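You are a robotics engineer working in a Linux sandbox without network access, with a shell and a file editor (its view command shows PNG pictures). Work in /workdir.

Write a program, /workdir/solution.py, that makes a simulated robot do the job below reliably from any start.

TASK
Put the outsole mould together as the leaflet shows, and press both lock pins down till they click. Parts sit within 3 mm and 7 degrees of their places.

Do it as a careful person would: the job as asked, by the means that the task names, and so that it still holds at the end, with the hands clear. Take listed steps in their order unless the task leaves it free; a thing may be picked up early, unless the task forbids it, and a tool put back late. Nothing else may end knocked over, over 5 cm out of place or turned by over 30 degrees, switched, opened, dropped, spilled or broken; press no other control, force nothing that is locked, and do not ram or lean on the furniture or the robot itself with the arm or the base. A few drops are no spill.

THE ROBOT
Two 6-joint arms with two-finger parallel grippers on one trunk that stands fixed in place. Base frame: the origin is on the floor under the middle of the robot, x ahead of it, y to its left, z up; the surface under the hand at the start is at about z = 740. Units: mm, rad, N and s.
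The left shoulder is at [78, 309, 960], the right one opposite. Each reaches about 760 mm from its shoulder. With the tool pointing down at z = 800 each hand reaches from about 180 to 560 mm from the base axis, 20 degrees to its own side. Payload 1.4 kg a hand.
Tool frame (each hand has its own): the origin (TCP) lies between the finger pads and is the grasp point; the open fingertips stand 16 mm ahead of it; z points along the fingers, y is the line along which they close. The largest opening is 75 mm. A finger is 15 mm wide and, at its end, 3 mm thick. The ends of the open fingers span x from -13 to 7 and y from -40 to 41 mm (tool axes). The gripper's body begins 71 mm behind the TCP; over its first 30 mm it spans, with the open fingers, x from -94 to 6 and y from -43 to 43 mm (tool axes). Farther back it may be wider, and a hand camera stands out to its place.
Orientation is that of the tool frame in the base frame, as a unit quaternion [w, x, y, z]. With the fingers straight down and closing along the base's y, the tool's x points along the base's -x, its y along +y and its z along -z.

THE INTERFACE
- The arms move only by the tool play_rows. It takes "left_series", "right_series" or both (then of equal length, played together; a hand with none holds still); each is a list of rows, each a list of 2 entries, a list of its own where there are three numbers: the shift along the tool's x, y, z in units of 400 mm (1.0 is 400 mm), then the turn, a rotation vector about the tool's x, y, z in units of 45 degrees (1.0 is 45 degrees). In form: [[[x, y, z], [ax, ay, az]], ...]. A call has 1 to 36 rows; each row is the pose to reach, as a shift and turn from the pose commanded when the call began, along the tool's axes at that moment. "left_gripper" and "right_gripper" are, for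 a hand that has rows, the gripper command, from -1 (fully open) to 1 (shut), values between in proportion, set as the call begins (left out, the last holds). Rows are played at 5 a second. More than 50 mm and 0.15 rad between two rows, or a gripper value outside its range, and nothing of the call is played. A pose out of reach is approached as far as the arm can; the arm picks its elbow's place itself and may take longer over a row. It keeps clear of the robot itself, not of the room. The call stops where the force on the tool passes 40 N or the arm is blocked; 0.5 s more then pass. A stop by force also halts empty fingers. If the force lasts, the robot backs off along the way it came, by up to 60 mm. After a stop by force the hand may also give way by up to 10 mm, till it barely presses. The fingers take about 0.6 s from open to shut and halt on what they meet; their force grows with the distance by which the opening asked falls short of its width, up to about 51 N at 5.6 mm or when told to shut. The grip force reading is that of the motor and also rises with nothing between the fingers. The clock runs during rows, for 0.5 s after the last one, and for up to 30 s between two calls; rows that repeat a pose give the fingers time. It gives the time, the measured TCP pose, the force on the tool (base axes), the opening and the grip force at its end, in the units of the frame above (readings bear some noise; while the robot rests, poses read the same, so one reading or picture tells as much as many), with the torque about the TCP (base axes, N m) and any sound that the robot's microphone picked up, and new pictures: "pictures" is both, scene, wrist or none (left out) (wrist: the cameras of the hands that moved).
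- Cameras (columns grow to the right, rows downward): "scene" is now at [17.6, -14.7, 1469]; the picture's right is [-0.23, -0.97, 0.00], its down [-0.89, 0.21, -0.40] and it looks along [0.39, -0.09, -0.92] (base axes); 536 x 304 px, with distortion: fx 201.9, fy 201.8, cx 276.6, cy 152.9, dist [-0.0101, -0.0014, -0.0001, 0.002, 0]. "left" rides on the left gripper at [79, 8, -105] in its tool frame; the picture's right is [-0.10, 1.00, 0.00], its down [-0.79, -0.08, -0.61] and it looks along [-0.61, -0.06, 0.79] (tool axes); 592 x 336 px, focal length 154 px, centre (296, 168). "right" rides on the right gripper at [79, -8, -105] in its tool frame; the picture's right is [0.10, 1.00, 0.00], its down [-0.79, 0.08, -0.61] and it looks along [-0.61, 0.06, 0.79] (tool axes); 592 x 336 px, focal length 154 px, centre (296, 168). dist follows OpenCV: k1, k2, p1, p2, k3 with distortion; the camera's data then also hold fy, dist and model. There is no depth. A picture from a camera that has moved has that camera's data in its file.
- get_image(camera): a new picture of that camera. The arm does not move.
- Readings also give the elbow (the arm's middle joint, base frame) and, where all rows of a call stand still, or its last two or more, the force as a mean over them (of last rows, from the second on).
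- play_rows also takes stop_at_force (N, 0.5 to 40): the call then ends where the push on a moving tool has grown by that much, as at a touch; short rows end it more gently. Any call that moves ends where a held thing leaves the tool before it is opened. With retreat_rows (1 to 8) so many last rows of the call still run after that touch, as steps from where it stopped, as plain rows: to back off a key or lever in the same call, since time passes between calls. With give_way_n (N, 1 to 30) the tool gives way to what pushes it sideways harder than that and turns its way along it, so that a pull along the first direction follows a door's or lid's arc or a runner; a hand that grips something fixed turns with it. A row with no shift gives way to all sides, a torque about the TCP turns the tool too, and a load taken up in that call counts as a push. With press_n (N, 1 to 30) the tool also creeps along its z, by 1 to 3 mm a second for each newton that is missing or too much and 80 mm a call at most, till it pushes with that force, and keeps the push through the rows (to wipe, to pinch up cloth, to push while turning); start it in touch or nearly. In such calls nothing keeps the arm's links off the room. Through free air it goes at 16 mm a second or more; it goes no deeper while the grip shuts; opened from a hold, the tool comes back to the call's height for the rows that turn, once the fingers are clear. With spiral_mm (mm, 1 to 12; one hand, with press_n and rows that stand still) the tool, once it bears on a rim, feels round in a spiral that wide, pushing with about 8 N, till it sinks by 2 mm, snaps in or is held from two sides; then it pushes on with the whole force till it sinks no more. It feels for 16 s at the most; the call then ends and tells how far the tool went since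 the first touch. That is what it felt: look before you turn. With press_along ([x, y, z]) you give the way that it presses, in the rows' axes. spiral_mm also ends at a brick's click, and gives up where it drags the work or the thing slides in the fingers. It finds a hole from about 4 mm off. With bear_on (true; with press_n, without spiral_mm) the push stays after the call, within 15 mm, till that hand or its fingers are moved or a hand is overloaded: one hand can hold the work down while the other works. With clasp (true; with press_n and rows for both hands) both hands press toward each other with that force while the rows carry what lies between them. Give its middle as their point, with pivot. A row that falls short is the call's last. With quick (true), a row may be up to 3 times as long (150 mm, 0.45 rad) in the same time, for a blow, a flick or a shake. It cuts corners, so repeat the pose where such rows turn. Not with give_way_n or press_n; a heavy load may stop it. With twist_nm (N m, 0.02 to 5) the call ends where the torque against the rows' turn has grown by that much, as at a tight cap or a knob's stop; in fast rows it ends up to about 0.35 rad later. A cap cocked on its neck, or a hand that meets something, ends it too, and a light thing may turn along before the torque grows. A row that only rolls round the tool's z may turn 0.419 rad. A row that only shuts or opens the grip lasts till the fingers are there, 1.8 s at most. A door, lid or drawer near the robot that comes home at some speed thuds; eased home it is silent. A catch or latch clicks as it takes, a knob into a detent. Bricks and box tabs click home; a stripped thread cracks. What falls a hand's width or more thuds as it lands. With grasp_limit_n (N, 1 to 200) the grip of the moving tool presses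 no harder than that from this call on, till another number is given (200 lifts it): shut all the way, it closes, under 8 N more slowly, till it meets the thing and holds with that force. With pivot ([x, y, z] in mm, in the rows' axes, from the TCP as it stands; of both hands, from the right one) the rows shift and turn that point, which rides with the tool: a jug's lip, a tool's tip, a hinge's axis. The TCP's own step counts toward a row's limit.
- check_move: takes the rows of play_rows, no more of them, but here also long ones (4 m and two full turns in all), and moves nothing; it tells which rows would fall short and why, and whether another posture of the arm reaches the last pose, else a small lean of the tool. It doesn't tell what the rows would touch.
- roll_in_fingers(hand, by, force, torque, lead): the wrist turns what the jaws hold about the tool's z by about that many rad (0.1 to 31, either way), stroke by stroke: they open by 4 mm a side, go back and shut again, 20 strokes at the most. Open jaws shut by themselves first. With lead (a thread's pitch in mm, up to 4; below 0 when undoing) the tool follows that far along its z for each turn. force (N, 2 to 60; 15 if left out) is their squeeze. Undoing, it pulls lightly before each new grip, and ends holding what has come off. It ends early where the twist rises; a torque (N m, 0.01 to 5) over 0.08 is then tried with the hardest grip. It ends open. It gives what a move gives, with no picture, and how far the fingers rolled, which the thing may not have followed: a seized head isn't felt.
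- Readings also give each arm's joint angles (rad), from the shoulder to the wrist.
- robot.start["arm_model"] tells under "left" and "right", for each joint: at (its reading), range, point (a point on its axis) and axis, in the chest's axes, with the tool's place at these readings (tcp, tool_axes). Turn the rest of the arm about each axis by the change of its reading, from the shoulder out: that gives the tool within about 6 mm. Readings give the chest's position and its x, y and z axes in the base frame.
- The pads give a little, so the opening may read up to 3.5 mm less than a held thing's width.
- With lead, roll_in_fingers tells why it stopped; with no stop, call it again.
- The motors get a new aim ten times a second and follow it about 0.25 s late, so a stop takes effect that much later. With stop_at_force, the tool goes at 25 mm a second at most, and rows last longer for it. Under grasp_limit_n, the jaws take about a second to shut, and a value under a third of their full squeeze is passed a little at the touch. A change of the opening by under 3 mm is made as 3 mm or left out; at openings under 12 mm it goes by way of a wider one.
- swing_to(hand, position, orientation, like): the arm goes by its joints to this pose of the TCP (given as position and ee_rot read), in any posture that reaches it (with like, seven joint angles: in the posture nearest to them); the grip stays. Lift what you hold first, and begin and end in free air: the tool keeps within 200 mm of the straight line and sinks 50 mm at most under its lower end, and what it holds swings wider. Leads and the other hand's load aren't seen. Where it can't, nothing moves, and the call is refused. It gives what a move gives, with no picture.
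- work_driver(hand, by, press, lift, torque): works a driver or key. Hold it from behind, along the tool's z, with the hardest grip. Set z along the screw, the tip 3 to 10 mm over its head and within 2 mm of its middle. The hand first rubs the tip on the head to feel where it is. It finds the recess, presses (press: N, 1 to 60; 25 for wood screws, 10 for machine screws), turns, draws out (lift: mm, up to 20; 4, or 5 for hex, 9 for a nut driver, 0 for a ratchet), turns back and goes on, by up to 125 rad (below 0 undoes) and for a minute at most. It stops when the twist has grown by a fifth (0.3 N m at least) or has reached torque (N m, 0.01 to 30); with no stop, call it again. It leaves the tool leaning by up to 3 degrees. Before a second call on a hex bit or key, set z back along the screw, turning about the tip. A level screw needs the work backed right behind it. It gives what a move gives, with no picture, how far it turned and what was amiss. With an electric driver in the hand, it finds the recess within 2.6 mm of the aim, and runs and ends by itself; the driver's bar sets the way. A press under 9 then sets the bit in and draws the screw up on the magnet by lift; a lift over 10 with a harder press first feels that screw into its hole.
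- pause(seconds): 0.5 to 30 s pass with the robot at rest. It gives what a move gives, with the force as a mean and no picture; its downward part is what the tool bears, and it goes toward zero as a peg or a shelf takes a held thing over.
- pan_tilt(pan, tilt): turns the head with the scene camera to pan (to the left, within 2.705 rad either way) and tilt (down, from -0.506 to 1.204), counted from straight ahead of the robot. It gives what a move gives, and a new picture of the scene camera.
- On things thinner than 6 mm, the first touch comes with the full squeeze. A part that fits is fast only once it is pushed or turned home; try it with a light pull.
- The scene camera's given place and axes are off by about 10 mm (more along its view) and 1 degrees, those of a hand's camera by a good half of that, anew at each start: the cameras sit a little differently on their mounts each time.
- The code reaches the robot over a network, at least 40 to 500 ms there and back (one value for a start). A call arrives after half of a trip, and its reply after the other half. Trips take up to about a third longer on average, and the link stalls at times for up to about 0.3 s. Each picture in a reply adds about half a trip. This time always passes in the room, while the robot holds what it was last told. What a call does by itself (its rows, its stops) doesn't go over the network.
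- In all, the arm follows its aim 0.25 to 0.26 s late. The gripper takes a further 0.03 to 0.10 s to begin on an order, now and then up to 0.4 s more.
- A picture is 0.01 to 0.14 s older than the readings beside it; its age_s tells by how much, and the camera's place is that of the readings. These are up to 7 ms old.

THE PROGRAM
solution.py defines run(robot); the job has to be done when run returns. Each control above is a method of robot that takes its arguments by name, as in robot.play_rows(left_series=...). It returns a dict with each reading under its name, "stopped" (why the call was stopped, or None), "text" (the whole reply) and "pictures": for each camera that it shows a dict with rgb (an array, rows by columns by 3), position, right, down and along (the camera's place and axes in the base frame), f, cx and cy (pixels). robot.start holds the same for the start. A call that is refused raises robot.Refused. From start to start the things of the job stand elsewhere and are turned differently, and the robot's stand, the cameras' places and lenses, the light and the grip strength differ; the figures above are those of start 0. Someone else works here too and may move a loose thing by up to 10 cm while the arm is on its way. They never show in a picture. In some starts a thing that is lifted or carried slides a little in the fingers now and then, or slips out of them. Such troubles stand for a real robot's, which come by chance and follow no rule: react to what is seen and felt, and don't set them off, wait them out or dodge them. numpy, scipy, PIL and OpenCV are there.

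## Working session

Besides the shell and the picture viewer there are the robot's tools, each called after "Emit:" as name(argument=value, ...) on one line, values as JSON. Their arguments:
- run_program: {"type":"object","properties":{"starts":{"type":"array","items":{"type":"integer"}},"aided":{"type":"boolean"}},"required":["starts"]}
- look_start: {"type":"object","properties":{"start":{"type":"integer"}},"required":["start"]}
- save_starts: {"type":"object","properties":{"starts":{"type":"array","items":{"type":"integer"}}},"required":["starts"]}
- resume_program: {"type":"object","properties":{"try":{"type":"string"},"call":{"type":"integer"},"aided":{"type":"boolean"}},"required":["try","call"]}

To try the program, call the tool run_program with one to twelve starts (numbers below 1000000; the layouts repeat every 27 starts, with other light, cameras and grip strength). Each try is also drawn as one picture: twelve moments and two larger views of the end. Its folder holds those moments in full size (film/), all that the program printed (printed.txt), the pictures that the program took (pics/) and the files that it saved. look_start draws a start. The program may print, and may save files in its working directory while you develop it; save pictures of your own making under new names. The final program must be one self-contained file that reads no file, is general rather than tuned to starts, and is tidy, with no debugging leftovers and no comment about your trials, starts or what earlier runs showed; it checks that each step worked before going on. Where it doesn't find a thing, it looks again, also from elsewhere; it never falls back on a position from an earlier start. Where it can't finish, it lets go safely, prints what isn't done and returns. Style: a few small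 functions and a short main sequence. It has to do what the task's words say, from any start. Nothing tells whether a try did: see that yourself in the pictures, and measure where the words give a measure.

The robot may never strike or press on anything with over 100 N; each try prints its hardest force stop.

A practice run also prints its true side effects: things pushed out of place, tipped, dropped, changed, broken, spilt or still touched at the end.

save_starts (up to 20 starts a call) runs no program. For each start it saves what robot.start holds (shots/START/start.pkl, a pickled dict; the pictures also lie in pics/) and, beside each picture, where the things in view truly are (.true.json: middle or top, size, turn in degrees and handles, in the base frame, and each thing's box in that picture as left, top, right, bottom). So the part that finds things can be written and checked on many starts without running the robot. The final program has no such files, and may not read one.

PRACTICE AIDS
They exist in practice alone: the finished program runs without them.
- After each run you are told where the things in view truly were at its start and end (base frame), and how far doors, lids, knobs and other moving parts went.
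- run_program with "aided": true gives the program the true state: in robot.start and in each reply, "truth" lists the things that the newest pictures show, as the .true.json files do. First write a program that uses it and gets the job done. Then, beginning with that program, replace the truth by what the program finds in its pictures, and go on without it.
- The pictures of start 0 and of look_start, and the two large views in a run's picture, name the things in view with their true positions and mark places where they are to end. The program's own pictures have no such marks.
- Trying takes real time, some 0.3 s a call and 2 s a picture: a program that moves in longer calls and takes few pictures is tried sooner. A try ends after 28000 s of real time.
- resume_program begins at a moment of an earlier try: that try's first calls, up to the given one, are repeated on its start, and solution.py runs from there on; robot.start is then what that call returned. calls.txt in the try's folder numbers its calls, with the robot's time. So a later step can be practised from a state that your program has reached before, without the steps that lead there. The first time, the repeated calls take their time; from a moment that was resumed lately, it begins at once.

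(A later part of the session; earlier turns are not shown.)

```bash
cd /workdir; cat src/80_skills.py | head -430
```

```text
# ---------------------------------------------------------------- picking and fitting

# A seat is a place on another part. The part meets it entry mm higher up. half is half the width of
# what goes in, or below zero that of a hole which goes over a peg. Along x, apart points away from a
# neighbour, and snug to the end of the pocket against which the part is to lie. A lock pin's place is
# where its lock stops it until it is pressed.
Seat = collections.namedtuple('Seat', 'name on place entry half apart snug', defaults=(0, 0))
SEATS = [
    Seat('stamp', 'base', (STAMP_X, 0, 15.5), 7.5, 5.6),
    Seat('arch', 'base', (np.mean(PLATE_X['arch']), 0, POCKET_FLOOR), 13.5, -6.8),
    Seat('heel', 'base', (np.mean(PLATE_X['heel']), 0, POCKET_FLOOR), 5, 22, -1, -1),
    Seat('ball', 'base', (np.mean(PLATE_X['ball']), 0, POCKET_FLOOR), 5, 28, 1),
    Seat('toe', 'base', (np.mean(PLATE_X['toe']), 0, POCKET_FLOOR), 5, 28, 1, 1),
    Seat('filler', 'heel', (0, 0, 16), 8, -3.2, 0, -1),
    Seat('guide pin', 'base', (GUIDE_X, 0, 12), 16, 4.9),
    Seat('guide pin', 'base', (-GUIDE_X, 0, 12), 16, 4.9),
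    Seat('frame', 'base', (0, 0, BASE_TOP), 40, -5.6),
    Seat('lid', 'base', (0, 0, 50), 18, -5.6),
    Seat('bush', 'lid', (BUSH_X, 0, 0.5), 7.5, 4.8),
    Seat('vent', 'lid', (VENT_X[1], 0, 0.5), 7.5, 3.1),
    Seat('vent', 'lid', (VENT_X[0], 0, 0.5), 7.5, 3.1),
    Seat('lock pin', 'lid', (LOCK_X, 0, -7), 15, 3.4),
    Seat('lock pin', 'lid', (-LOCK_X, 0, -7), 15, 3.4)]
STOPPED_TIP, LOCKED_TIP = 35, 16
ALONG_X, ALONG_Y = np.eye(3)[:2]
AT_GRIP = np.array([0.5, 0.4, 0.3, 0.7 * DEG, 0.7 * DEG, 2 * DEG])
IN_HAND = np.array([0.1, 0.1, 0.1, 0.3 * DEG, 0.1 * DEG, 0.2 * DEG])
AT_RELEASE = np.array([1.5, 1.5, 2, 2.5 * DEG, 2.5 * DEG, 1.5 * DEG])
IN_SEAT = np.array([0.6, 0.6, 0.2, 0.003, 0.003, 0.006])
IN_PLAY = np.array([1, 1, 0.1, 0.002, 0.002, 0.008])
PUSH = 3.5


def entering(seat, goal, way, lean, shift):
    """The pose of a part that leans towards a way with its low edge at the seat's mouth, shifted from there."""
    pivot = goal[:3, 3] + seat.half * way + seat.entry * UP
    return pose(pivot + shift, rotation(np.cross(UP, way) * lean)) @ pose(-pivot) @ raised(goal, seat.entry)


def view_line(tool):
    """The level direction in which the hand's camera looks."""
    return unit(np.cross(tool[:3, 1], UP))


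def clicked(sounds):
    return 'snap' in sounds or 'click' in sounds


class Fitter(Cell):
    """Picks parts up and fits them."""

    def __init__(self, robot):
        super().__init__(robot)
        self.fitted, self.locked, self.origin = {}, set(), None

    def place_of(self, seat):
        return self.named(seat.on)[0].pose @ pose(seat.place)

    def goal_of(self, seat, stance):
        return pose(self.place_of(seat)[:3, 3], stance[:3, :3])

    def loosen(self):
        """Allows for the play that the lid, with all that is in it, has on the guide pins."""
        for seat, thing in self.fitted.items():
            if 'lid' in (seat.name, seat.on):
                self.doubt(thing, IN_PLAY)

    def home_in(self, arm, target, tolerance, looks=3):
        """Moves and looks until the tool stands this near to the pose that target gives."""
        def miss():
            return norm(twist_between(arm.tool(), target())[:3] * (1, 1, 0.4))

        for _ in range(looks):
            for _ in range(4):
                arm.glide(target())
                if miss() < tolerance or miss() > 9:
                    break
            self.look(arm)
            if miss() < tolerance + 0.5:
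                break
        if miss() > 6:
            raise Trouble(f'something is in the way of the {arm.name} hand')

    def pick(self, thing, hold):
        arm, turn = hold.arm, inverse(thing.pose) @ hold.start

        def tool(height):
            return raised(thing.pose @ turn @ hold.grip, height)

        self.travel(arm, tool(35), hold.opening)
        if self.look(arm).shares[thing] < 0.25:
            self.suspects.add(thing)
            raise Trouble(f'the {thing.name} is not where it was')
        self.home_in(arm, lambda: tool(18), 1.5)
        self.home_in(arm, lambda: tool(0), 1.2, 2)
        arm.squeeze()
        if abs(arm.width + 1 - hold.width) > 4 or arm.width < EMPTY:
            arm.grip(max(arm.width + 10, hold.opening))
            self.doubt(thing, AT_RELEASE)
            raise Trouble(f'the {thing.name} is not between the fingers')
        thing.pose = self.origin = thing.pose @ turn
        self.hand_over(thing, arm)
        off = thing.pose @ hold.grip
        thing.pose = pose((0, -off[1, 3], 0)) @ thing.pose
        self.doubt(thing, AT_GRIP * (1 + 6 * norm(turn[:2, 2])))
        self.look(arm)
        arm.glide(raised(arm.tool(), 30))
        self.check_load(arm)

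    def check_load(self, arm):
        """Sees from each camera at hand whether the held part has slid down or swung between the pads."""
        thing = arm.load
        slide = np.r_[0.4 * arm.tool()[2, :3], 0, 0, 0]
        swing = carried_twist(pose((0, 0, 10)), thing.pose) @ (0, 0, 0, 0, (2 if self.watchers else 0.5) * DEG, 0)
        slip = np.c_[slide, swing, np.diag(IN_HAND)]
        self.doubt(thing, slip)
        view = self.picture((self.watchers or [arm])[0])
        share = self.look(view.arm, view).shares[thing]
        for scale in (4, 12) if 0 <= share < 0.75 else ():
            before = self.covariance.copy()
            self.doubt(thing, scale * slip)
            if self.observe(view, [thing], least=max(0.5, share + 0.2))[1]:
                break
            self.covariance = before
        if self.watchers:
            self.look(arm)

    def ways_in(self, arm, seat, goal):
        """The directions in which the held part may be drawn into its seat, each with its lean; the best first.

        Where the seat is round they lie along the camera's view, in which places are least well known.
        """
        grip, found = inverse(arm.load.pose), []
        line = view_line(goal @ grip) if seat.name in (*ROUND, 'arch') else ALONG_Y

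        def cost(way, lean):
            tools = np.array([entering(seat, goal, way, lean, way * along - 2 * UP) @ grip for along in (-8, 3)])
            return arm.strain(tools).max() - 5 * min(hand_clearance(tools, {arm.width}, self.standing()), 0)

        full = math.copysign(min(12 * DEG, 1.75 / abs(seat.half)), seat.half)
        for way in (line, -line):
            found.append(min(((cost(way, full * share) + 12 * (1 - share), way, full * share) for share in (1, 0.7, 0.4)),
                             key=lambda option: option[0]))
        found.sort(key=lambda option: option[0])
        return [option[1:] for option in found if option[0] <= found[0][0] + 8]

    def hover(self, arm, tool, watched):
        """Brings the held part close over its seat; tool gives the pose for a height over the seat's mouth."""
        self.loosen()
        if norm(twist_between(arm.tool(), tool(12))[:2]) > 25:
            self.travel(arm, tool(28))
            self.check_load(arm)
        if watched:
            self.watch(arm)
        arm.glide(tool(13))
        arm.settle_aim()
        self.check_load(arm)
        self.home_in(arm, lambda: tool(3), 1, 2)

    def feel_in(self, arm, seat, stance, way, lean, aside, watched):
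        """Leans the held part, draws its low edge over the seat until it catches, and rights it."""
        back, apart = -min(abs(seat.half) + 3.5, 8), seat.apart * ALONG_X

        def tool(along, up, leaning=1, gap=0):
            shift = way * along + np.cross(UP, way) * aside + UP * up + apart * gap
            return entering(seat, self.goal_of(seat, stance), way, lean * leaning, shift) @ inverse(arm.load.pose)

        self.hover(arm, lambda up: tool(back, up, gap=4), watched)
        down, drag = -PUSH * UP - 1.5 * apart, 0.6 * PUSH * way
        arm.urge([(tool(back, 2), -apart, 2 + 2 * abs(seat.apart)), (tool(back, -1), down, 3), (tool(3, -2), down + drag, 12)])
        arm.urge([(arm.tool(), down + drag, 1), (tool(0, -3, 0), down + 0.5 * drag, 5), (tool(0, -5, 0), -PUSH * UP, 3)])

    def sink(self, arm, seat, goal):
        """Pushes the held part down into its seat, rocking it where it sticks; tells whether it went in."""
        thing = arm.load

        def offset():
            return thing.where()[:3, 3] - goal[:3, 3]

        def tool(shift, turn=0):
            return pose(shift) @ goal @ pose(axes=rot_z(turn)) @ inverse(thing.pose)

        for _ in range(8):
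            height = offset()[2]
            if norm(offset()[:2]) > 6 or height < 0.5:
                break
            arm.urge([(arm.tool(), -PUSH * UP, 1), (tool(UP * max(height - 12, -2)), -PUSH * UP, 6)])
            if offset()[2] > max(height - 3, 1):
                height = offset()[2]
                arm.urge([(tool(1.5 * way + UP * (height - 1), way[0] * DEG), 2.5 * (way - UP), 4)
                          for way in (ALONG_Y, -ALONG_Y, ALONG_X, -ALONG_X)] + [(tool(UP * (height - 3)), -PUSH * UP, 4)])
                if offset()[2] > height - 3:
                    break
        arm.settle_aim()
        self.check_load(arm)
        return norm(offset()[:2]) < 6 and offset()[2] < max(seat.entry - 10, seat.entry / 2)

    def insert(self, arm, seat, stance):
        """Feels the held part into its seat; the other hand watches the lid, and any part that missed once."""
        ways = itertools.cycle(self.ways_in(arm, seat, stance))
        for attempt, aside in enumerate((0, 0, 0, 1.5, -1.5, -1.5, 1.5)):
            self.feel_in(arm, seat, stance, *next(ways), aside * (not seat.apart), attempt or seat.name == 'lid')
            if self.sink(arm, seat, self.goal_of(seat, stance)):
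                break
            arm.glide(raised(arm.tool(), self.place_of(seat)[2, 3] + seat.entry + 8 - arm.load.where()[2, 3]))
        else:
            raise Trouble(f'the {seat.name} does not go in')
        if seat.snug:
            arm.urge([(arm.tool(), 0 * UP, 1), (pose(3 * seat.snug * ALONG_X) @ arm.tool(), seat.snug * ALONG_X, 4)])
            arm.settle_aim()
        if seat.name == 'lid':
            self.steer(arm, lambda: raised(self.place_of(seat), 3))
            self.set_down(arm, self.place_of(seat), 2)

    def steer(self, arm, target):
        """Moves and looks until the held part stands in the pose that target gives."""
        thing = arm.load
        for _ in range(3):
            arm.glide(target() @ inverse(thing.pose), 4)
            arm.creep(target() @ inverse(thing.pose), 2.5, (0.9, 0.9, 2.5))
            self.check_load(arm)
            miss = twist_between(thing.where(), target())
            if norm(miss[:2]) < 1.5 and norm(miss[3:5]) < 2 * DEG:
                break

    def set_down(self, arm, where, push):
        """Lowers the held part straight down to a pose; gives the height over it at which it was held up."""
        return -arm.creep(where @ inverse(arm.load.pose), push, (9, 9, 0.6))[2]

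    def thread(self, arm, seat, stance):
        """Lowers a part upright into its hole in the lid; a lock pin is then centred over the base's hole.

        Jerking the lid throws the vents out, so a lock pin is left to drop into its lock by itself.
        """
        def standing(spot, tip):
            return pose((*spot[:2], tip), stance[:3, :3])

        def over_hole(tip):
            return standing(self.place_of(seat)[:3, 3], tip)

        self.loosen()
        self.travel(arm, over_hole(LID_TOP + 22) @ inverse(arm.load.pose))
        self.watch(arm)
        self.check_load(arm)
        for _ in range(5):
            self.steer(arm, lambda: over_hole(LID_TOP + 5))
            if self.set_down(arm, over_hole(LID_TOP - 7), 3) < 2.5:
                break
            self.loosen()
        else:
            return self.insert(arm, seat, stance)
        if seat.name == 'lock pin':
            self.steer(arm, lambda: standing(seat.place, LID_TOP - 9))

    def put_down(self, arm, where):
        def tool(height):
            return raised(where, height) @ inverse(arm.load.pose)

        self.travel(arm, tool(20))
        arm.settle_aim()
        self.check_load(arm)
        arm.urge([(tool(0), np.zeros(3), 5), (tool(-1.5), -1.5 * UP, 3)])
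        arm.settle_aim()

    def release(self, arm):
        thing = arm.load
        self.hand_over(thing, None)
        arm.grip(min(arm.width + 8, OPEN))
        self.doubt(thing, AT_RELEASE)
        arm.glide(raised(arm.tool(), 30))
        arm.settle_aim()
        views = [self.look(eye) for eye in (*self.watchers, arm)]
        self.eyes.append((views[-1].camera[:3, 3], thing.top()))
        if 0 <= max(view.shares[thing] for view in views) < 0.3:
            self.fallen.add(thing.name)
            self.suspects.add(thing)

    def recover(self):
        """Gets the working hand empty and clear after a step that failed."""
        arm, thing = self.arm, self.arm.load
        arm.read(arm.robot.pause(seconds=1))
        if thing and arm.width < EMPTY:
            self.hand_over(thing, None)
            self.fallen.add(thing.name)
            self.forget(thing)
        arm.settle_aim()
        arm.glide(raised(arm.tool(), max(110 - arm.tool()[2, 3], 10)))
        if arm.load:
            rest = pose(axes=thing.where()[:3, :3])
            rest = pose(axes=rot_z(heading(rest))) if rest[2, 2] > 0.8 else rest
            spots = list(free_spots(self, thing, raised(rest, -moved(rest, thing.corners)[:, 2].min())))
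            spots = [self.origin] if moved(self.origin, thing.corners)[:, 2].min() < 5 else spots
            if not spots:
                raise Trouble(f'there is no room to put the {thing.name} down')
            self.put_down(arm, min(spots, key=lambda where: arm.strain(where @ inverse(thing.pose))))
            self.release(arm)

    def attempt(self, step, *arguments):
        """Gives the result of a step, or None, with the hand empty and clear again, if it fails."""
        with contextlib.suppress(Trouble):
            return step(*arguments)
        for _ in range(2):
            with contextlib.suppress(Trouble):
                return self.recover()
        return self.recover()

    def plan(self, thing, seat):
        """The hold for the next leg of a part's way to a seat; a like seat or the table may serve for a new grip."""
        start, goal = Site(self, thing, thing.pose), Site(self, thing, self.place_of(seat), seat)
        hold = first_hold(start, [], goal)
        if not hold or hold.cost > 12:
            twins = [Site(self, thing, self.place_of(twin), twin) for twin in SEATS if twin.name == seat.name
                     and twin is not seat and twin not in self.fitted and seat.name in RACK_SEATS]
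            hold = first_hold(start, twins, goal)
            if not hold or seat.name not in RACK_SEATS:
                rest = rests(thing.name)[-1 if thing.name in RACK_SEATS else 0]
                hold = first_hold(start, [Site(self, thing, where) for where in free_spots(self, thing, rest)], goal)
        return hold

    def drag(self, thing):
        """Presses the side of the shut fingertips on a part that no hand can take, and draws it to a better place."""
        def tool(end, height):
            return raised(thing.pose @ end, height)

        arm, shift, *ends = best_stroke(self, thing)
        first, last = inverse(thing.pose) @ ends
        self.travel(arm, tool(first, 25), 0)
        self.look(arm)
        self.home_in(arm, lambda: tool(first, 6), 2)
        down, along = -5 * UP, 2 * unit(shift)
        arm.urge([(tool(first, -2), 0 * UP, 4), (tool(first, -3), down, 3), (tool(last, -3), down + along, 22)])
        arm.settle_aim()
        arm.glide(raised(arm.tool(), 25))
        thing.pose = pose(0.7 * shift) @ thing.pose

    def is_seated(self, thing, seat):
        """Tells whether a part lies in its seat; where it seems not to, it is looked at from further sides."""
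        wide, high, askew = (5, 5.5, 10 * DEG) if thing.name == 'lock pin' else (3.2, 2.2, 6 * DEG)
        self.loosen()
        for _ in range(3):
            self.doubt(thing, ABOUT)
            view = self.look_at(thing.top(), 130 + thing.extent[0] / 2)
            self.reconsider(view, thing, self.place_of(seat))
            twist = twist_between(self.place_of(seat), thing.pose)
            upright = thing.pose[2, 2] > math.cos(askew) and (thing.name in ROUND or abs(twist[5]) < askew)
            if view.shares[thing] > 0.2 and norm(twist[:2]) < wide and twist[2] < high and upright:
                return True
        return False

    def press(self, pin):
        """Presses a lock pin with the shut fingertips, harder and harder; tells whether it is home."""
        def tool(axes, tip):
            return pose((*pin.top()[:2], tip + pin.prisms[0].top) - axes @ FINGERTIP, axes)

        options = [(arm, hand_axes(arm.bearing(pin.pose[:3, 3]), pitch * DEG), pitch)
                   for arm in self.arms for pitch in range(10, 50, 5)]
        arm, axes, _ = min(options, key=lambda option: option[0].strain(tool(option[1], 50)) + option[2] / 5)
        self.travel(arm, tool(axes, pin.pose[2, 3] + 20), 0)
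        arm.settle_aim()
        self.look(arm)
        self.home_in(arm, lambda: tool(axes, pin.pose[2, 3] + 7), 1)
        arm.heard, touch, force = '', tool(axes, pin.pose[2, 3] - 1), np.zeros(3)
        with contextlib.suppress(Trouble):
            arm.urge([(touch, force, 5)])
            while force[2] > -50 and not clicked(arm.heard):
                drift = (arm.tool() - touch)[:3, 3]
                touch, before, force = raised(touch, drift[2]), force, force - 3 * UP - drift * (0.25, 0.25, 0)
                arm.urge([(touch, before, 1), (touch, force, 3)])
            arm.urge([(touch, force, 1), (arm.tool(), 0 * UP, 1 + int(norm(force) / 3))])
        arm.settle_aim()
        arm.glide(tool(axes, 55))
        pin.pose = pose((*pin.pose[:2, 3], LOCKED_TIP if clicked(arm.heard) else STOPPED_TIP))
        self.doubt(pin, 2 * ABOUT)
        self.reconsider(self.look(arm), pin, pose((*pin.pose[:2, 3], LOCKED_TIP)))
        return clicked(arm.heard) or pin.pose[2, 3] < LOCKED_TIP + 2

    def loose(self, names):
        return [thing for thing in self.things if thing.name in names and thing not in self.fitted.values()]

    def locate(self, seat):
        """Finds the part for a seat afresh, as it may have been moved or mistaken for a like one."""
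        def nearest():
            return min(self.loose([seat.name]), key=lambda thing: norm(thing.pose[:2, 3] - self.place_of(seat)[:2, 3]))

        doubtful = self.suspects | ({nearest()} if self.loose([seat.name]) else set())
        for thing in self.loose([seat.name for seat in SEATS]):
            on_table = moved(thing.pose, thing.corners)[:, 2].min() < 5
            if thing in doubtful and on_table or thing in self.suspects and thing.name in self.fallen:
                self.forget(thing)
        self.survey(self.missing)
        for _ in range(3):
            self.survey([seat.name])
            if self.loose([seat.name]):
                return nearest()
            for thing in self.loose(LOOSE['green'] if seat.name in LOOSE['green'] else []):
                self.forget(thing)
        raise Trouble(f'the {seat.name} is not to be found')

    def bring(self, seat):
        """Takes the part for a seat there, or one leg of the way."""
        thing = self.locate(seat)
        hold = self.plan(thing, seat)
        if not hold:
            return self.drag(thing)
        self.pick(thing, hold)
        if hold.seat:
            (self.thread if seat.on == 'lid' else self.insert)(hold.arm, hold.seat, hold.goal)
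        else:
            self.put_down(hold.arm, hold.goal)
        self.release(hold.arm)
        if hold.seat is seat and self.is_seated(thing, seat):
            self.fitted[seat] = thing
            if seat.name != 'lock pin':
                thing.pose = self.place_of(seat)
                self.doubt(thing, IN_SEAT, afresh=True)

    def fit(self, seat):
        for _ in range(8):
            self.attempt(self.bring, seat)
            if seat in self.fitted:
                return
        raise Trouble(f'the {seat.name} is not in its place')

    def mend(self):
        """Looks whether the parts in the lid are still there, and puts back any that was shaken out."""
        for seat in SEATS:
            if seat.on == 'lid' and seat.name != 'lock pin':
                thing = self.fitted[seat]
```

```bash
cd /workdir; sed -n 430,445p src/80_skills.py; cat src/90_main.py src/70_plan.py
```

```text
                thing = self.fitted[seat]
                if not self.is_seated(thing, seat):
                    self.fallen.add(thing.name)
                    self.forget(self.fitted.pop(seat))
                    self.fit(seat)

    def lock(self, seat):
        for _ in range(3):
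            if self.attempt(self.press, self.fitted[seat]):
                return self.locked.add(seat)
        raise Trouble('a lock pin does not click')


# ---------------------------------------------------------------- the job

LOCKS = [seat for seat in SEATS if seat.name == 'lock pin']


def assemble(cell):
    cell.get_ready()
    for seat in SEATS:
        cell.fit(seat)
    cell.mend()
    for seat in LOCKS:
        cell.lock(seat)
    cell.mend()


def run(robot):
    cell = Fitter(robot)
    try:
        assemble(cell)
    except Trouble as trouble:
        unfitted = [seat.name for seat in SEATS if seat not in cell.fitted]
        print(f'Not finished, as {trouble}. Not in place: {", ".join(unfitted) or "nothing"}. '
              f'Lock pins not pressed home: {len(LOCKS) - len(cell.locked)}.')
        with contextlib.suppress(Trouble):
            cell.recover()
    with contextlib.suppress(Trouble):
        cell.park(cell.arm)


# ---------------------------------------------------------------- choosing a grip

FINGER_CORNERS = np.array([(7, 0, 16), (-8, 0, 16), (-12.8, 0, 13), (-42.6, 0, -34)])
HANDLES = {'heel': (0, 1), 'lid': (1,), 'lock pin': (0, 1)}
PAD = np.array([0, 0, 12])
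ROD_PADS = ((1, 0, 13), (-4, 0, 12), (-1, 0, 9.5), (-7, 0, 13.5), (4, 0, 13.5))
Grips = collections.namedtuple('Grips', 'tools widths costs')
Hold = collections.namedtuple('Hold', 'cost arm grip width opening start goal seat')


def closing_lines(prism, askew):
    """Middle, heading, width and cost of the lines along which the fingers meet two opposite faces."""
    loops = [prism.outline] + [hole for hole in prism.holes if np.ptp(hole) > 30]
    starts, ends = np.vstack(loops), np.vstack([np.roll(loop, -1, 0) for loop in loops])
    moments = cv2.moments(np.float32(prism.outline))
    centre = np.array([moments['m10'], moments['m01']]) / moments['m00']
    for yaw, offset in itertools.product(np.arange(0, 180, 5) * DEG, (0, -4, 4, -10, 10, -18, 18, -26, 26)):
        ahead, across = rot_z(yaw)[:2, :2].T
        before, after = (starts - centre) @ ahead - offset, (ends - centre) @ ahead - offset
        k = (before > 0) != (after > 0)
        points = starts[k] + (ends - starts)[k] * (before[k] / (before - after)[k])[:, None]
        slants = np.arctan((ends - starts)[k] @ across / (after - before)[k]) / DEG
        order = np.argsort(points @ across)
        for first, second in {(0, 1), (len(order) - 2, len(order) - 1), (0, len(order) - 1)} if k.any() else ():
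            pair = order[[first, second]]
            middle, width = points[pair].mean(0), norm(np.diff(points[pair], axis=0))
            if np.abs(slants[pair]).max() < 16 and abs(slants[pair].mean()) < askew and width < 64:
                yield middle, yaw, width, np.square(slants[pair] / 10).sum() + norm(middle - centre) / 15


@functools.lru_cache(maxsize=None)
def grips(name):
    """All the ways to hold a part, as poses of the tool in its frame."""
    found = []
    for prism in [SHAPES[name][k] for k in HANDLES.get(name, (0,))]:
        lines = closing_lines(prism, 16 if name in PLATE_X else 3)
        lines = [((0, 0), 0, 2 * prism.outline[0, 0], 0)] if name in ROUND else lines
        overlaps = [overlap for overlap in (6.5, 8.3, 10.5, 14, 18) if overlap < prism.top - prism.bottom - 1.5][-3:]
        for (middle, yaw, width, cost), pitch in itertools.product(lines, np.arange(-45, 56, 5) * DEG):
            for turn, overlap in itertools.product((0,) if name in ROUND else (0, math.pi), overlaps):
                axes = hand_axes(yaw + turn, pitch)
                corners = FINGER_CORNERS @ axes.T
                place = np.r_[middle - (axes @ (-1, 0, 16 - overlap / 2))[:2], prism.top - overlap - corners[:, 2].min()]
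                found.append((pose(place, axes), width, cost + 15 / overlap))
        if name in ROUND:
            heights = np.arange(max((prism.bottom + prism.top) / 2, prism.top - 12), prism.bottom + 5, -12)
            for pitch, pad in itertools.product(np.arange(40, 141, 5) * DEG, ROD_PADS):
                for axes, height in itertools.product((hand_axes(0, pitch), hand_axes(0, -pitch)), heights):
                    cost = 2 + pad[2] / 5 + (SHAPES[name][0].top - height) / 30
                    found.append((pose(UP * height - axes @ pad, axes), lines[0][2], cost))
    return Grips(*(np.array(column) for column in zip(*found)))


class Site:
    """What it costs each arm to hold a thing at one place, for each grip and each stance that it allows.

    A round part allows any turn about its axis. A lying rod may also be taken askew, as the pads swivel
    it into line. Collisions are looked for only when a stance is about to be chosen.
    """

    def __init__(self, cell, thing, where, seat=None):
        self.arms, self.grips, self.seat = cell.arms, grips(thing.name), seat
        self.obstacles, self.checked = cell.standing(but=thing) + [Thing(thing.name, where)], set()
        spins = np.arange(0, 360, 15) * DEG if thing.name in ROUND else [0]
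        self.tools = np.array([where @ pose(axes=rot_z(spin)) for spin in spins]) @ self.grips.tools[:, None]
        lying = abs(where[2, 2]) < 0.3
        swivels = np.array([0, -20, 20, -40, 40] if lying and where is thing.pose else [0]) * DEG
        self.tools = np.hstack([swivelled(self.tools, swivel) for swivel in swivels])
        swivel, width = np.abs(np.repeat(swivels, len(spins))), self.grips.widths[:, None]
        self.openings = width / np.cos(swivel) + 18 * np.tan(swivel) + (6 if seat and seat.on != 'lid' else 12)
        pitch = np.arctan2(-self.tools[..., 2, 0], -self.tools[..., 2, 2]) / DEG
        tilt = np.abs(self.tools[..., 2, 1])
        usable = (tilt < (0.55 if lying else 0.15)) & (np.abs(pitch - 5) < 62) & ((swivel == 0) | (width < 12))
        if seat and seat.name == 'lock pin':
            usable &= pitch > 0
        awkward = (pitch / 30) ** 2 + (tilt / 0.2) ** 2 + 3 * (swivel > 0) + (swivel / 0.35) ** 2
        self.costs = np.full((len(self.arms), *usable.shape), np.inf)
        for costs, arm in zip(self.costs, self.arms):
            above = raised(self.tools[usable], 10 + (seat.entry if seat else 15))
            costs[usable] = np.maximum(arm.strain(self.tools[usable]), arm.strain(above)) + awkward[usable]
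        self.least = self.costs.min(2)

    def stance(self, arm, grip):
        """The thing's pose as it lies in the fingers in the best stance, and the opening that this takes."""
        best = self.costs[arm, grip].argmin()
        return self.tools[grip, best] @ inverse(self.grips.tools[grip]), self.openings[grip, best]

    def is_free(self, arm, grip):
        best = self.costs[arm, grip].argmin()
        if (grip, best) not in self.checked:
            self.checked.add((grip, best))
            tools = [raised(self.tools[grip, best], height) for height in (0, 10, 20, 35)]
            if hand_clearance(tools, {self.openings[grip, best]}, self.obstacles) < 0:
                self.costs[:, grip, best] = np.inf
                self.least[:, grip] = self.costs[:, grip].min(1)
        return self.costs[arm, grip, best] < np.inf

    def cheapest(self, onward):
        """The free arm and grip that cost least here and onward, and that cost."""
        while True:
            costs = self.least + onward
            arm, grip = np.unravel_index(costs.argmin(), costs.shape)
            if costs[arm, grip] == np.inf or self.is_free(arm, grip):
                return arm, grip, costs[arm, grip]


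def swivelled(tools, angle):
    """The tool poses turned about the upright line through their pads."""
    pads, turned = tools[..., :3, 3] + tools[..., :3, :3] @ PAD, pose(axes=rot_z(angle)) @ tools
    turned[..., :3, 3] += pads - pads @ rot_z(angle).T
    return turned


def first_hold(start, stopovers, goal):
    """The first hold on the cheapest way from start to goal by two stopovers at most, or None."""
    sites = [goal, *stopovers]
    while True:
        holding = np.array([site.least for site in sites])
        left, onward = np.r_[0, np.full(len(stopovers), np.inf)], []
        for _ in range(3 if stopovers else 1):
            onward.append(holding + start.grips.costs + left[:, None, None])
            left = np.minimum(left, (holding + onward[-1].min(0)).min((1, 2)) + 1)
        here, holds = start, []
        for costs in reversed(onward):
            arm, grip, cost = here.cheapest(costs.min(0))
            there = sites[costs[:, arm, grip].argmin()]
            if cost == np.inf and here is start:
                return None
            if cost == np.inf or not there.is_free(arm, grip):
                break
            pick_up, opening = here.stance(arm, grip)
            holds.append(Hold(cost, start.arms[arm], start.grips.tools[grip], start.grips.widths[grip], opening,
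                              pick_up, there.stance(arm, grip)[0], there.seat))
            here = there
            if here is goal:
                return holds[0]


def side_room(points, things):
    """How far the points keep from the things when seen from above, up to 25 mm."""
    flat = points * (1, 1, 0) + 8 * UP
    return min(25, *(prism.distance(moved(inverse(thing.pose), flat)).min() for thing in things for prism in thing.prisms))


def free_spots(cell, thing, rest):
    """Poses in which the thing could be put down on the table, resting thus and with room round it."""
    for x, y, turn in itertools.product(range(-280, 281, 70), (-220, -165, -110, -40), np.arange(0, 360, 30) * DEG):
        where = pose((x, y, 0), rot_z(turn)) @ rest
        corners = moved(where, thing.corners)
        if turn and thing.name in ROUND and rest[2, 2] > 0.5 or corners[:, 1].min() < -255:
            continue
        if side_room(corners, cell.standing(thing)) > 19:
            yield where


def shifts(cell, thing):
    """The shifts that take a part past its neighbours; first those after which it is easiest to pick up."""
    def room(shift):
        return side_room(moved(thing.pose, thing.corners) + shift, cell.standing(thing))

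    def cost(shift):
        where = pose(shift) @ thing.pose
        reach = min(norm((moved(where, thing.middle) - arm.root()[:3, 3])[:2]) for arm in cell.arms)
        return min(Site(cell, thing, where).cheapest(0)[2], 30) + max(reach - 560, 0) / 3 - room(shift)

    ways = [rot_z(turn) @ (60, 0, 0) for turn in np.arange(0, 360, 20) * DEG]
    return sorted((shift for shift in ways if thing.pose[1, 3] + shift[1] > -230
                   and min(room(shift * share) for share in (0.3, 0.6, 1)) > 0), key=cost)


def best_stroke(cell, thing):
    """The arm, the shift, and the first and last pose of the tool for dragging a part.

    A rod would roll from under the fingertips, so they reach over it, at its thinnest part if they can.
    """
    rod = thing.name in ROUND and thing.pose[2, 2] < 0.5
    for shift in shifts(cell, thing):
        options = []
        for rank, prism in enumerate(thing.prisms[::-1] if rod else thing.prisms):
            corners = moved(thing.pose, corner_points([prism]))
            tip = corners[corners[:, 2] > corners[:, 2].max() - 0.5].mean(0) - 10 * rod * unit(shift)
            for arm, turn, pitch, rise, roll in itertools.product(cell.arms, range(-20, 21, 10), range(0, 66, 5), (0, 12), (-90, 90)):
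                axes = [hand_axes(arm.bearing(tip) + turn * DEG, lean * DEG) @ rot_z(roll * DEG)
                        for lean in (pitch, pitch - rise / 2, pitch - rise)]
                tools = np.array([pose(tip + shift * k / 2 - axes[k] @ (0, 0, 16), axes[k]) for k in range(3)])
                strain = arm.strain(np.array([raised(tools[0], 25), *tools])).max()
                options.append((strain + pitch / 10 + rise / 10 + 5 * rank, arm, tools))
        for cost, arm, tools in sorted(options, key=lambda option: option[0]):
            if (cost < np.inf and hand_clearance(raised(tools, -3), {0}, cell.standing(thing)) > 0
                    and hand_clearance([raised(tools[0], 4)], {0}, [thing]) > 0):
                return arm, shift, tools[0], tools[2]
    raise Trouble(f'no hand can reach the {thing.name}')
```

```bash
cd /workdir; cat src/50_arm.py src/60_cell.py
```

```text
# ---------------------------------------------------------------- moving an arm

STICKING = np.array([4, 16, 13, 10, 7, 5]) / 1000
STIFFNESS = np.array([80, 80, 80, 10, 10, 10]) * 1000
LEVERS = np.array([450, 450, 350, 240, 170, 100])
OPEN, EMPTY = 75, 1.5
FINGERTIP = np.array([7, 0, 16])
HAND_BALLS = np.array([(0, 0, 0, 20), (-15, 0, -35, 45), (-44, 0, -90, 68), (60, 0, -105, 35), (-44, 0, -160, 55)])


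class Arm(ArmModel):
    """Moves an arm in its joints' terms, leading each joint by what its friction holds back."""

    def __init__(self, robot, name):
        super().__init__(name, robot.start)
        self.robot, self.aim, self.heard = robot, self.angles, ''
        self.leads = np.array([-STICKING, STICKING])
        self.rest = np.array([0.6 * self.side, 0, 0.3, 1.2, 0, 0])

    def solve(self, tools):
        """The joint readings at which the tool truly has these poses."""
        angles = joint_angles(inverse(self.root()) @ tools)
        return angles - self.bias(angles if angles.ndim == 1 else self.angles)

    def bearing(self, point):
        """The heading from the shoulder to a point."""
        return math.atan2(*(point - self.root()[:3, 3])[1::-1])

    def nearest(self, tool):
        return np.clip(self.solve(tool), JOINT_LOW + 0.03, JOINT_HIGH - 0.03)

    def strain(self, tools):
        """How awkward these poses are for the arm; infinite where they are out of reach."""
        angles = self.solve(tools)
        room = np.minimum(angles - JOINT_LOW, JOINT_HIGH - angles)
        stretch = np.maximum(-0.3 - angles[..., 2], 0) / 0.25
        cost = (0.1 / np.maximum(room, 0.01)).sum(-1) + 0.7 * np.square(angles[..., 4:]).sum(-1) + stretch ** 2
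        return np.where(room.min(-1) > 0.07, cost, np.inf)

    def balls(self, angles):
        """Rows of middle and radius of balls that take in the hand and the forearm."""
        tool, _, pivots = chain(angles)
        middles = np.vstack([moved(tool, HAND_BALLS[:, :3]), np.linspace(pivots[2], pivots[3], 5)])
        return np.c_[moved(self.root(), middles), np.r_[HAND_BALLS[:, 3], np.full(5, 50)]]

    def gap(self, angles):
        """The room that these joint angles leave to the other arm."""
        mine, theirs = self.balls(angles)[:, None], self.other.balls(self.other.angles)
        return (norm((mine - theirs)[..., :3], axis=2) - (mine + theirs)[..., 3]).min()

    def play(self, aims, width=None, **options):
        """Plays rows through these joint aims."""
        aims = [aim for start, end in zip([self.aim, *aims], aims) for aim in self.sweep(start, end)]
        while len(aims) > 36:
            self.play(aims[:36], width)
            aims = aims[36:]
        start = inverse(chain(self.aim)[0])
        steps = [start @ chain(aim)[0] for aim in aims]
        options[self.name + '_series'] = [[list(step[:3, 3] / 400), list(rotation_vector(step[:3, :3]) / (45 * DEG))]
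                                          for step in steps]
        if width is not None:
            options[self.name + '_gripper'] = float(np.clip(1 - 2 * width / OPEN, -1, 1))
        try:
            reply = self.robot.play_rows(**options)
        except self.robot.Refused as refusal:
            raise Trouble(f'the {self.name} arm refused a move: {refusal}') from None
        self.read(reply)
        self.heard += str(reply.get('heard', ''))
        self.aim = self.angles if reply['stopped'] else np.array(aims[-1])
        if reply['stopped'] or 'out of reach' in reply['text']:
            self.settle_aim()
            raise Trouble(f"the {self.name} arm fell short: {reply['stopped'] or 'out of reach'}")
        if self.load and self.width < EMPTY:
            raise Trouble(f'the {self.load.name} slipped out of the fingers')
        return reply

    def settle_aim(self):
        """Makes the pose at which the arm stands its commanded pose."""
        tool = self.shoulder @ chain(self.angles)[0]
        turn = np.roll(Rotation.from_matrix(tool[:3, :3]).as_quat(), 1)
        with contextlib.suppress(self.robot.Refused):
            reply = self.robot.swing_to(hand=self.name, position=list(tool[:3, 3]), orientation=list(turn))
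            self.aim = self.angles
            self.read(reply)

    def sweep(self, start, end, step=35):
        """Joint aims that lead evenly from start to end."""
        poses = [chain(angles)[0] for angles in np.linspace(start, end, 5)]
        twists = np.array([twist_between(a, b) for a, b in zip(poses, poses[1:])])
        count = 4 * max(norm(twists[:, :3], axis=1).max() / step, norm(twists[:, 3:], axis=1).max() / 0.12)
        return list(np.linspace(start, end, int(count) + 2)[1:])

    def line(self, start, end, step):
        """Joint aims that keep the tool on the straight line between two poses."""
        twist = twist_between(start, end)
        count = int(max(norm(twist[:3]) / step, norm(twist[3:]) / 0.07)) + 1
        return [self.nearest(nudged(start, twist * (k + 1) / count)) for k in range(count)]

    def loading(self, angles, force, point):
        """How far the aims must lead the joints for a point of the hand to exert this force."""
        push = force @ self.root()[:3, :3]
        return np.r_[push, np.cross(chain(angles)[0][:3, :3] @ point, push)] @ jacobian(angles) / STIFFNESS

    def led(self, path):
        """The aims that lead each joint along a path against its friction and the load, and the share of each lead."""
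        def carrying(angles):
            return self.loading(angles, self.load.weight * UP, self.load.pose[:3, 3]) if self.load else 0

        low, high = self.leads
        share, aims = np.clip((self.aim - self.angles - carrying(self.angles) - low) / (high - low), 0, 1), []
        for last, angles in zip([self.angles, *path], path):
            share = np.clip(share + (angles - last) * LEVERS, 0, 1)
            aims.append(angles + carrying(angles) + low + share * (high - low))
        return aims, share

    def follow(self, path, width=None):
        """Moves along a path through free air and learns the leads from what is missing at its end."""
        aims, share = self.led(path + path[-1:])
        self.play(aims, width)
        missing = path[-1] - self.angles
        if np.abs(missing).max() < 0.025:
            self.leads += 0.3 * np.clip(missing, -0.01, 0.01) * [share == 0, share == 1]
            self.leads = np.clip(self.leads, np.outer((-2, 0.1), STICKING), np.outer((-0.1, 2), STICKING))

    def glide(self, tool, step=8):
        self.follow(self.line(self.tool(), tool, step))

    def creep(self, tool, push, tolerances):
        """Brings the load to its place in a tool pose in small steps, over it first and then down; gives what is left.

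        Where it is held up, it pushes harder and harder until it has reached the given push.
        """
        def way(to):
            return (to @ self.load.pose - self.load.where())[:3, 3]

        force, nearest = np.zeros(3), norm(way(tool) / tolerances)
        for _ in range(24):
            if norm(way(tool) / tolerances) < 1 or norm(force) > push:
                break
            step = raised(tool, max(-way(tool)[2] - 2, 0))
            self.urge([(step, force, 1)] * 2)
            if norm(way(tool) / tolerances) < nearest - 0.6 / min(tolerances):
                force, nearest = force / 2, norm(way(tool) / tolerances)
            else:
                force = force + push / 5.5 * unit(way(step))
        left = way(tool)
        self.settle_aim()
        return left

    def urge(self, steps):
        """Goes through steps of (tool pose, force, rows), loading the joints so that the load or fingertip pushes thus."""
        path, loads, start, before = [], [], self.tool(), np.zeros(3)
        point = self.load.pose[:3, 3] if self.load else FINGERTIP
        for tool, force, rows in steps:
            for share in np.arange(1, rows + 1) / rows:
                path.append(self.nearest(nudged(start, twist_between(start, tool) * share)))
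                loads.append(self.loading(path[-1], before + (force - before) * share, point))
            start, before = tool, force
        return self.play(list(np.add(self.led(path)[0], loads)))

    def grip(self, width):
        self.play([self.aim] * 5, width)

    def squeeze(self):
        """Shuts the fingers gently before it shuts them hard, as a blow can fling a tapering part away."""
        self.settle_aim()
        for limit, rows in ((15, 7), (200, 3)):
            self.play([self.aim] * rows, 0, grasp_limit_n=limit)


# ---------------------------------------------------------------- keeping clear of things

@functools.lru_cache(maxsize=None)
def gripper_points(width):
    """Rows of a point on the hand, in the tool's frame, and the room that it needs."""
    points = []
    for z in (16, 13, 9, 4, -3, -11, -22, -34, -45, -56):
        back = np.interp(z, (-56, -34, 13, 16), (-55, -42.6, -12.8, -8))
        thick = np.interp(z, (-50, -11, 14), (24, 7.4, 3.1))
        room = np.interp(z, (-56, 13), (6, 1))
        for x in np.linspace(back, 7, int((7 - back) / 8) + 2):
            points += [(x, side * (width / 2 + y), z, room) for side in (-1, 1) for y in (0, thick)]
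    points += [(x, y, z, 8) for x in np.linspace(-94, 6, 8) for y in np.linspace(-43, 43, 7) for z in (-71, -101)]
    points += [(x, y, -105, 24) for x in (25, 50, 79) for y in (-14, 14)]
    return np.array(points + [(-44, 0, -135, 50), (-44, 0, -175, 60)])


def clearance(points, room, things):
    """The least spare room between these points and the table or any of the things."""
    least = (points[..., 2] - room).min()
    room = np.broadcast_to(room, points.shape[:-1])
    for thing in things:
        local = moved(inverse(thing.pose), points)
        near = (np.abs(local - thing.middle) < thing.extent + room[..., None] + 25).all(-1)
        if near.any():
            least = min(least, *((prism.distance(local[near]) - room[near]).min() for prism in thing.prisms))
    return least


def hand_clearance(tools, widths, things):
    points = np.vstack([gripper_points(round(width)) for width in widths])
    return clearance(np.array([moved(tool, points[:, :3]) for tool in tools]), points[:, 3], things)


# ---------------------------------------------------------------- looking and finding

LOOSE = {'green': ['heel', 'arch', 'ball', 'toe'], 'pale': ['frame', 'lid'], 'brown': ['stocked rack', 'filler'],
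         'yellow': ['stamp', 'bush'], 'red': ['lock pin'], 'copper': ['vent'], 'steel': ['guide pin']}
SURVEY = [(-300, -80), (-400, -170), (-380, 100), (-200, 110), (-100, -170),
          (220, -140), (380, -50), (280, 110), (60, 90)]
ON_TABLE = np.array([3, 3, 0.2, 0.003, 0.003, 0.08])
IN_RACK = np.array([2, 2, 0.5, 0.01, 0.01, 0])
ABOUT = np.array([1, 1, 1, 1.5 * DEG, 1.5 * DEG, 1 * DEG])
ON_A_PART = np.array([3, 3, 2.5, 0.12, 0.12, 0.08])


def looking(point, distance, yaw, pitch):
    """The tool's pose and the camera's place for a look at a point just beyond the fingers."""
    axes = hand_axes(yaw, pitch)
    eye = point - axes @ (-0.29, 0, 0.956) * distance
    return pose(eye - axes @ (79, 0, -105), axes), eye


class Cell(World):
    """The robot at the table: it travels, looks and finds the parts."""

    def __init__(self, robot):
        super().__init__([Arm(robot, 'right'), Arm(robot, 'left')])
        self.arm, self.watchers, self.eyes, self.leads = self.arms[0], [], [], []
        self.missing = [*LOOSE['green'], *LOOSE['pale'], *LOOSE['brown'], 'stamp', 'lock pin', 'lock pin']
        self.fallen, self.suspects = set(), set()
        self.add('next workplace', pose((-645, 0, 0)), np.zeros(6))

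    def named(self, name):
        return [thing for thing in self.things if thing.name == name]

    def standing(self, but=None):
        return [thing for thing in self.things if not thing.holder and thing is not but]

    def obstacles(self, arm):
        load = arm.other.load
        return self.standing() + ([Thing(load.name, load.where())] if load else [])

    def path_clearance(self, arm, path, width):
        tools = [arm.root() @ chain(angles + arm.bias(arm.angles))[0] for angles in path]
        needed = min(15, arm.gap(arm.angles) - 5)
        least = min(hand_clearance(tools, {width, arm.width}, self.obstacles(arm)),
                    *(tool[2, 3] - 50 for tool in tools), *(arm.gap(angles) - needed for angles in path))
        if arm.load:
            points = np.array([moved(tool @ arm.load.pose, arm.load.corners[::3]) for tool in tools])
            least = min(least, clearance(points, np.array(3), self.standing()))
        return least

    def travel(self, arm, tool, width=None):
        """Takes a hand to a pose, after the other hand has made room."""
        self.park(arm.other)
        self.arm, self.watchers = arm, []
        self.route(arm, tool, width)

    def route(self, arm, tool, width=None):
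        """Goes up, across and down to a pose, no higher than is needed to keep clear of everything."""
        start, routes = arm.tool(), []
        for height, pull in itertools.product((0, 20, 45, 75, 110, 150), (0, 0.3, 0.7)):
            level = max(start[2, 3], tool[2, 3]) + height
            above = [raised(end, level - end[2, 3]) for end in (start, tool)]
            first, last = (arm.nearest(end) for end in above)
            middle = (first + last) / 2
            middle[1:4] += pull * (arm.rest - middle)[1:4]
            path = [first] + arm.sweep(first, middle, 12) + arm.sweep(middle, last, 12)
            routes.append((self.path_clearance(arm, path, width or arm.width), above, first, middle, last))
            if routes[-1][0] > 22:
                break
        room, above, first, middle, last = max(routes, key=lambda route: route[0] - route[1][0][2, 3] / 50)
        if room < 0:
            raise Trouble(f'the {arm.name} hand has no free way')
        arm.follow([*arm.line(start, above[0], 20), first, *arm.sweep(first, middle), *arm.sweep(middle, last), last,
                    last, *arm.line(above[1], tool, 12)], width)

    def park(self, arm):
        if norm(arm.angles - arm.rest) > 0.1:
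            self.route(arm, arm.tool(arm.rest))

    def picture(self, arm):
        reply = arm.play([arm.aim], pictures='wrist')
        self.age(arm)
        return View(arm, reply['pictures'][arm.name])

    def look(self, arm, view=None):
        """Takes a picture and fits to it all that is known and near."""
        view = view or self.picture(arm)
        things = [thing for thing in self.things if thing.prisms[0].tone
                  and norm(thing.where()[:3, 3] - view.camera[:3, 3]) < 300 + 2 * thing.extent[0]]
        view.shares = dict.fromkeys(self.things, -1)
        if things:
            shares, kept = self.observe(view, things, least=0.62)
            if not kept:
                self.doubt((arm, 'wobble'), 3 * ARM_ERRORS['wobble'])
                shares, _ = self.observe(view, things)
            view.shares.update(zip(things, shares))
        for thing, share in view.shares.items():
            if share > 0.5:
                self.suspects.discard(thing)
            elif 0 <= share < 0.15:
                self.suspects.add(thing)
        return view

    def reconsider(self, view, thing, where):
        """Takes a thing to stand at another pose if that fits the picture better."""
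        before = thing.pose, self.covariance.copy()
        thing.pose = where
        self.doubt(thing, ABOUT, afresh=True)
        (share,), kept = self.observe(view, [thing], least=max(view.shares[thing] + 0.1, 0.3))
        if kept:
            view.shares[thing] = share
        else:
            thing.pose, self.covariance = before

    def look_at(self, point, distance, arms=None):
        """Looks at a point from the best place near this distance, and not from where it did lately."""
        point, options = np.array(point, float), []
        for arm in arms or self.arms:
            for turn, pitch, farther in itertools.product((0, -25, 25, -55, 55), range(-30, 51, 10), (0, 40, 100, 180)):
                tool, eye = looking(point, distance + farther, arm.bearing(point) + turn * DEG, pitch * DEG)
                again = sum(max(0.8 - norm(unit(eye - point) - unit(before - point)), 0)
                            for before, aim in self.eyes[-12:] if norm(point - aim) < 30)
                cost = farther / 50 + ((pitch + 10) / 35) ** 2 + (arm is not self.arm) + 6 * again
                options.append((cost + arm.strain(tool), arm, tool, eye))
        round_it = point + np.array([(0, 0, 0), (22, 0, -6), (-22, 0, -6), (0, 22, -6), (0, -22, -6)])
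        others = [thing for thing in self.standing() if clearance(point[None] * (1, 1, 0) + 15 * UP, np.zeros(1), [thing]) > 0]
        options = [(cost + hidden(round_it, eye, others) @ (6, 1, 1, 1, 1), arm, tool, eye)
                   for cost, arm, tool, eye in sorted(options, key=lambda option: option[0])[:120] if cost < np.inf]
        for _, arm, tool, eye in sorted(options, key=lambda option: option[0]):
            if hand_clearance([tool], {OPEN}, self.standing()) > 12:
                self.eyes.append((eye, point))
                self.travel(arm, tool, OPEN)
                return self.look(arm)
        raise Trouble('no hand can look there')

    def watch(self, arm):
        """Sends the other hand to look at this one's load from the side, until one of them travels."""
        watcher, point, options = arm.other, arm.load.where()[:3, 3], []
        if self.watchers:
            return
        for distance, turn, pitch in itertools.product(range(230, 351, 30), range(-40, 41, 10), range(20, 61, 10)):
            tool = looking(point, distance, watcher.bearing(point) + turn * DEG, pitch * DEG)[0]
            cost = watcher.strain(tool) + 12 * (tool[:3, 1] @ arm.tool()[:3, 1]) ** 2 - 6 * tool[2, 2] + distance / 15
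            if cost < np.inf:
                room = min(hand_clearance([tool], {0}, self.obstacles(watcher)), watcher.gap(watcher.solve(tool)) - 10)
                options.append((cost + max(32 - room, 0), tool))
        for _, tool in sorted(options, key=lambda option: option[0])[:3]:
            with contextlib.suppress(Trouble):
                self.route(watcher, tool, 0)
                self.watchers = [watcher]
                return
        self.park(watcher)

    def find_mould(self, arm):
        """Finds the fixed base and learns the arm's errors from a few views of it."""
        for aside in (0, 60, -60):
            self.travel(arm, pose((-40 * arm.side + aside, -100, 240), hand_axes((90 - 15 * arm.side) * DEG, 15 * DEG)))
            view = self.picture(arm)
            if self.find_fingers(view) > 0.5 and self.find_base(view):
                break
        else:
            raise Trouble(f'the {arm.name} camera does not find the base')
        views = []
        for x, y, z, yaw, pitch in ((20, -100, 190, 15, 40), (100, -70, 150, -15, 20), (110, -130, 130, 55, 25),
                                    (40, -110, 120, 0, 30)):
            tool = pose((-arm.side * x, y, z), hand_axes((90 - arm.side * yaw) * DEG, pitch * DEG))
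            if arm.strain(tool) < np.inf:
                self.travel(arm, tool)
                views.append(self.picture(arm))
                self.observe(views[-1], [self.base, None])
        return views

    def find_leaflet(self, views):
        turns = np.arange(-24, 25) * DEG
        score, foot = views[0].search('leaflet foot', pose((0, 160, 0)), (0, 160), 160, turns, [self.base], views[1:])[0]
        if score < 0.1:
            raise Trouble('the leaflet is not to be seen')
        self.add('leaflet', foot @ pose(axes=rot_x(75 * DEG)), np.zeros(6))

    def get_ready(self):
        """Finds the mould with each hand, what stands in the way, and the parts."""
        right, left = self.arms
        views = self.find_mould(right)
        self.add('robot', right.root() @ inverse(right.shoulder), np.zeros(6))
        self.find_leaflet(views + self.find_mould(left))
        self.survey(self.missing)

    def recognise(self, view, names, spot, radius):
        """The name and pose of the part that fits best near the spot, if any does."""
        fits = [(1.05, None, None)]
        for name in set(names):
            for rest in rests(name)[:1 + (name in self.fallen)]:
                turns = [0] if name in ROUND and rest[2, 2] > 0.5 else np.arange(0, 360, 5) * DEG
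                matches = view.search(name, pose(spot) @ rest, spot, radius, turns, self.standing())
                for _ in range(4):
                    if matches and matches[0][0] > 0.15:
                        score, where = matches[0]
                        thing = self.add(name, where, ON_A_PART if spot[2] else ON_TABLE)
                        fits.append((min(0.25 + score / 2, 0.65) + self.observe(view, [thing], least=2)[0][0], name, where))
                        self.remove(thing)
                        matches = [match for match in matches if norm(twist_between(where, match[1])[3:]) > 0.6]
        return max(fits, key=lambda fit: fit[0])[1:]

    def forget(self, thing):
        """Counts a part as missing, to be looked for first where it was."""
        self.note(moved(thing.where(), thing.middle)[:2], [thing.name], 300 if thing.extent[0] > 100 else 160)
        self.missing.append(thing.name)
        self.remove(thing)

    def note(self, spot, names, distance):
        self.leads.append({'spot': spot, 'names': names, 'distance': distance, 'looks': 0})

    def stock_rack(self, view, where):
        """Expects the small parts in the rack's seats; the rack counts as found only if the bush is seen there."""
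        things = [self.add('rack', where, ON_TABLE)]
        self.observe(view, things)
        for name, seats in RACK_SEATS.items():
            depth = 20 if name == 'guide pin' else 7
            things += [self.add(name, things[0].pose @ pose((x, 0, RACK_TOP - depth)), IN_RACK) for x in seats]
        if self.observe(view, self.named('bush'))[0][0] < 0.45:
            self.missing.append('stocked rack')
            for thing in things:
                self.remove(thing)

    def ground(self, view, spot):
        """The point on top of a thing, or on the table, on which a part lies that appears at this spot."""
        for height in range(LID_TOP, 0, -1):
            point = np.c_[view.shadow(np.array([(*spot, 8)]), height + 8), height]
            if clearance(point - 0.5 * UP, np.zeros(1), self.standing()) < 0:
                return point[0]
        return np.r_[spot, 0]

    def follow_blobs(self, view, aim):
        """Recognises the missing things that are near enough in this view, and notes the rest for a closer look."""
        for tone, kinds in LOOSE.items():
            blobs = view.blobs(tone, self.standing()) if set(kinds) & set(self.missing) else []
            for area, spot in sorted(blobs, key=lambda blob: -blob[0]):
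                names = [name for name in kinds if (name in self.missing or tone == 'green')
                         and 0.25 < area / cv2.contourArea(np.float32(SHAPES[name][0].outline)) < 12]
                if clearance(np.array([(*spot, 9)]), np.array(8), self.standing()) < 0:
                    names = [name for name in names if name in self.fallen]
                if not set(names) & set(self.missing):
                    continue
                large = area > 2500 and tone != 'green'
                ground = self.ground(view, spot) if set(names) & self.fallen else np.r_[spot, 0]
                spot = ground[:2]
                near = norm(ground - view.camera[:3, 3]) < (380 if large else 230) or norm(spot - aim) < 25
                name, where = self.recognise(view, names, ground, 60 if large else 16) if near else (None, None)
                if name in self.missing:
                    self.missing.remove(name)
                    if name == 'stocked rack':
                        self.stock_rack(view, where)
                    else:
                        self.observe(view, [self.add(name, where, ON_A_PART if ground[2] else ON_TABLE)])
                if (not name or name in self.missing) and all(norm(spot - lead['spot']) > 25 for lead in self.leads):
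                    self.note(spot, names, 300 if large else 160)

    def survey(self, wanted):
        """Looks over the table until none of the wanted parts is missing; tells whether that came about."""
        spots = list(SURVEY)
        while set(wanted) & set(self.missing):
            leads = [lead for lead in self.leads if lead['looks'] < 3 and set(lead['names']) & set(self.missing) & set(wanted)
                     and (lead['distance'] > 200 or self.named('rack'))
                     and all(norm(lead['spot'] - moved(thing.pose, thing.middle)[:2]) > 20 for thing in self.standing())]
            if leads:
                lead = min(leads, key=lambda lead: 1000 * lead['looks'] + norm(lead['spot'] - self.arm.tool()[:2, 3]))
                lead['looks'] += 1
                spot, distance = lead['spot'], lead['distance']
            elif spots:
                spot, distance = np.array(spots.pop(0)), 280
            else:
                break
            try:
                self.follow_blobs(self.look_at((*spot, 12), distance), spot)
            except Trouble:
                continue
        self.leads = []
        return not set(wanted) & set(self.missing)
```

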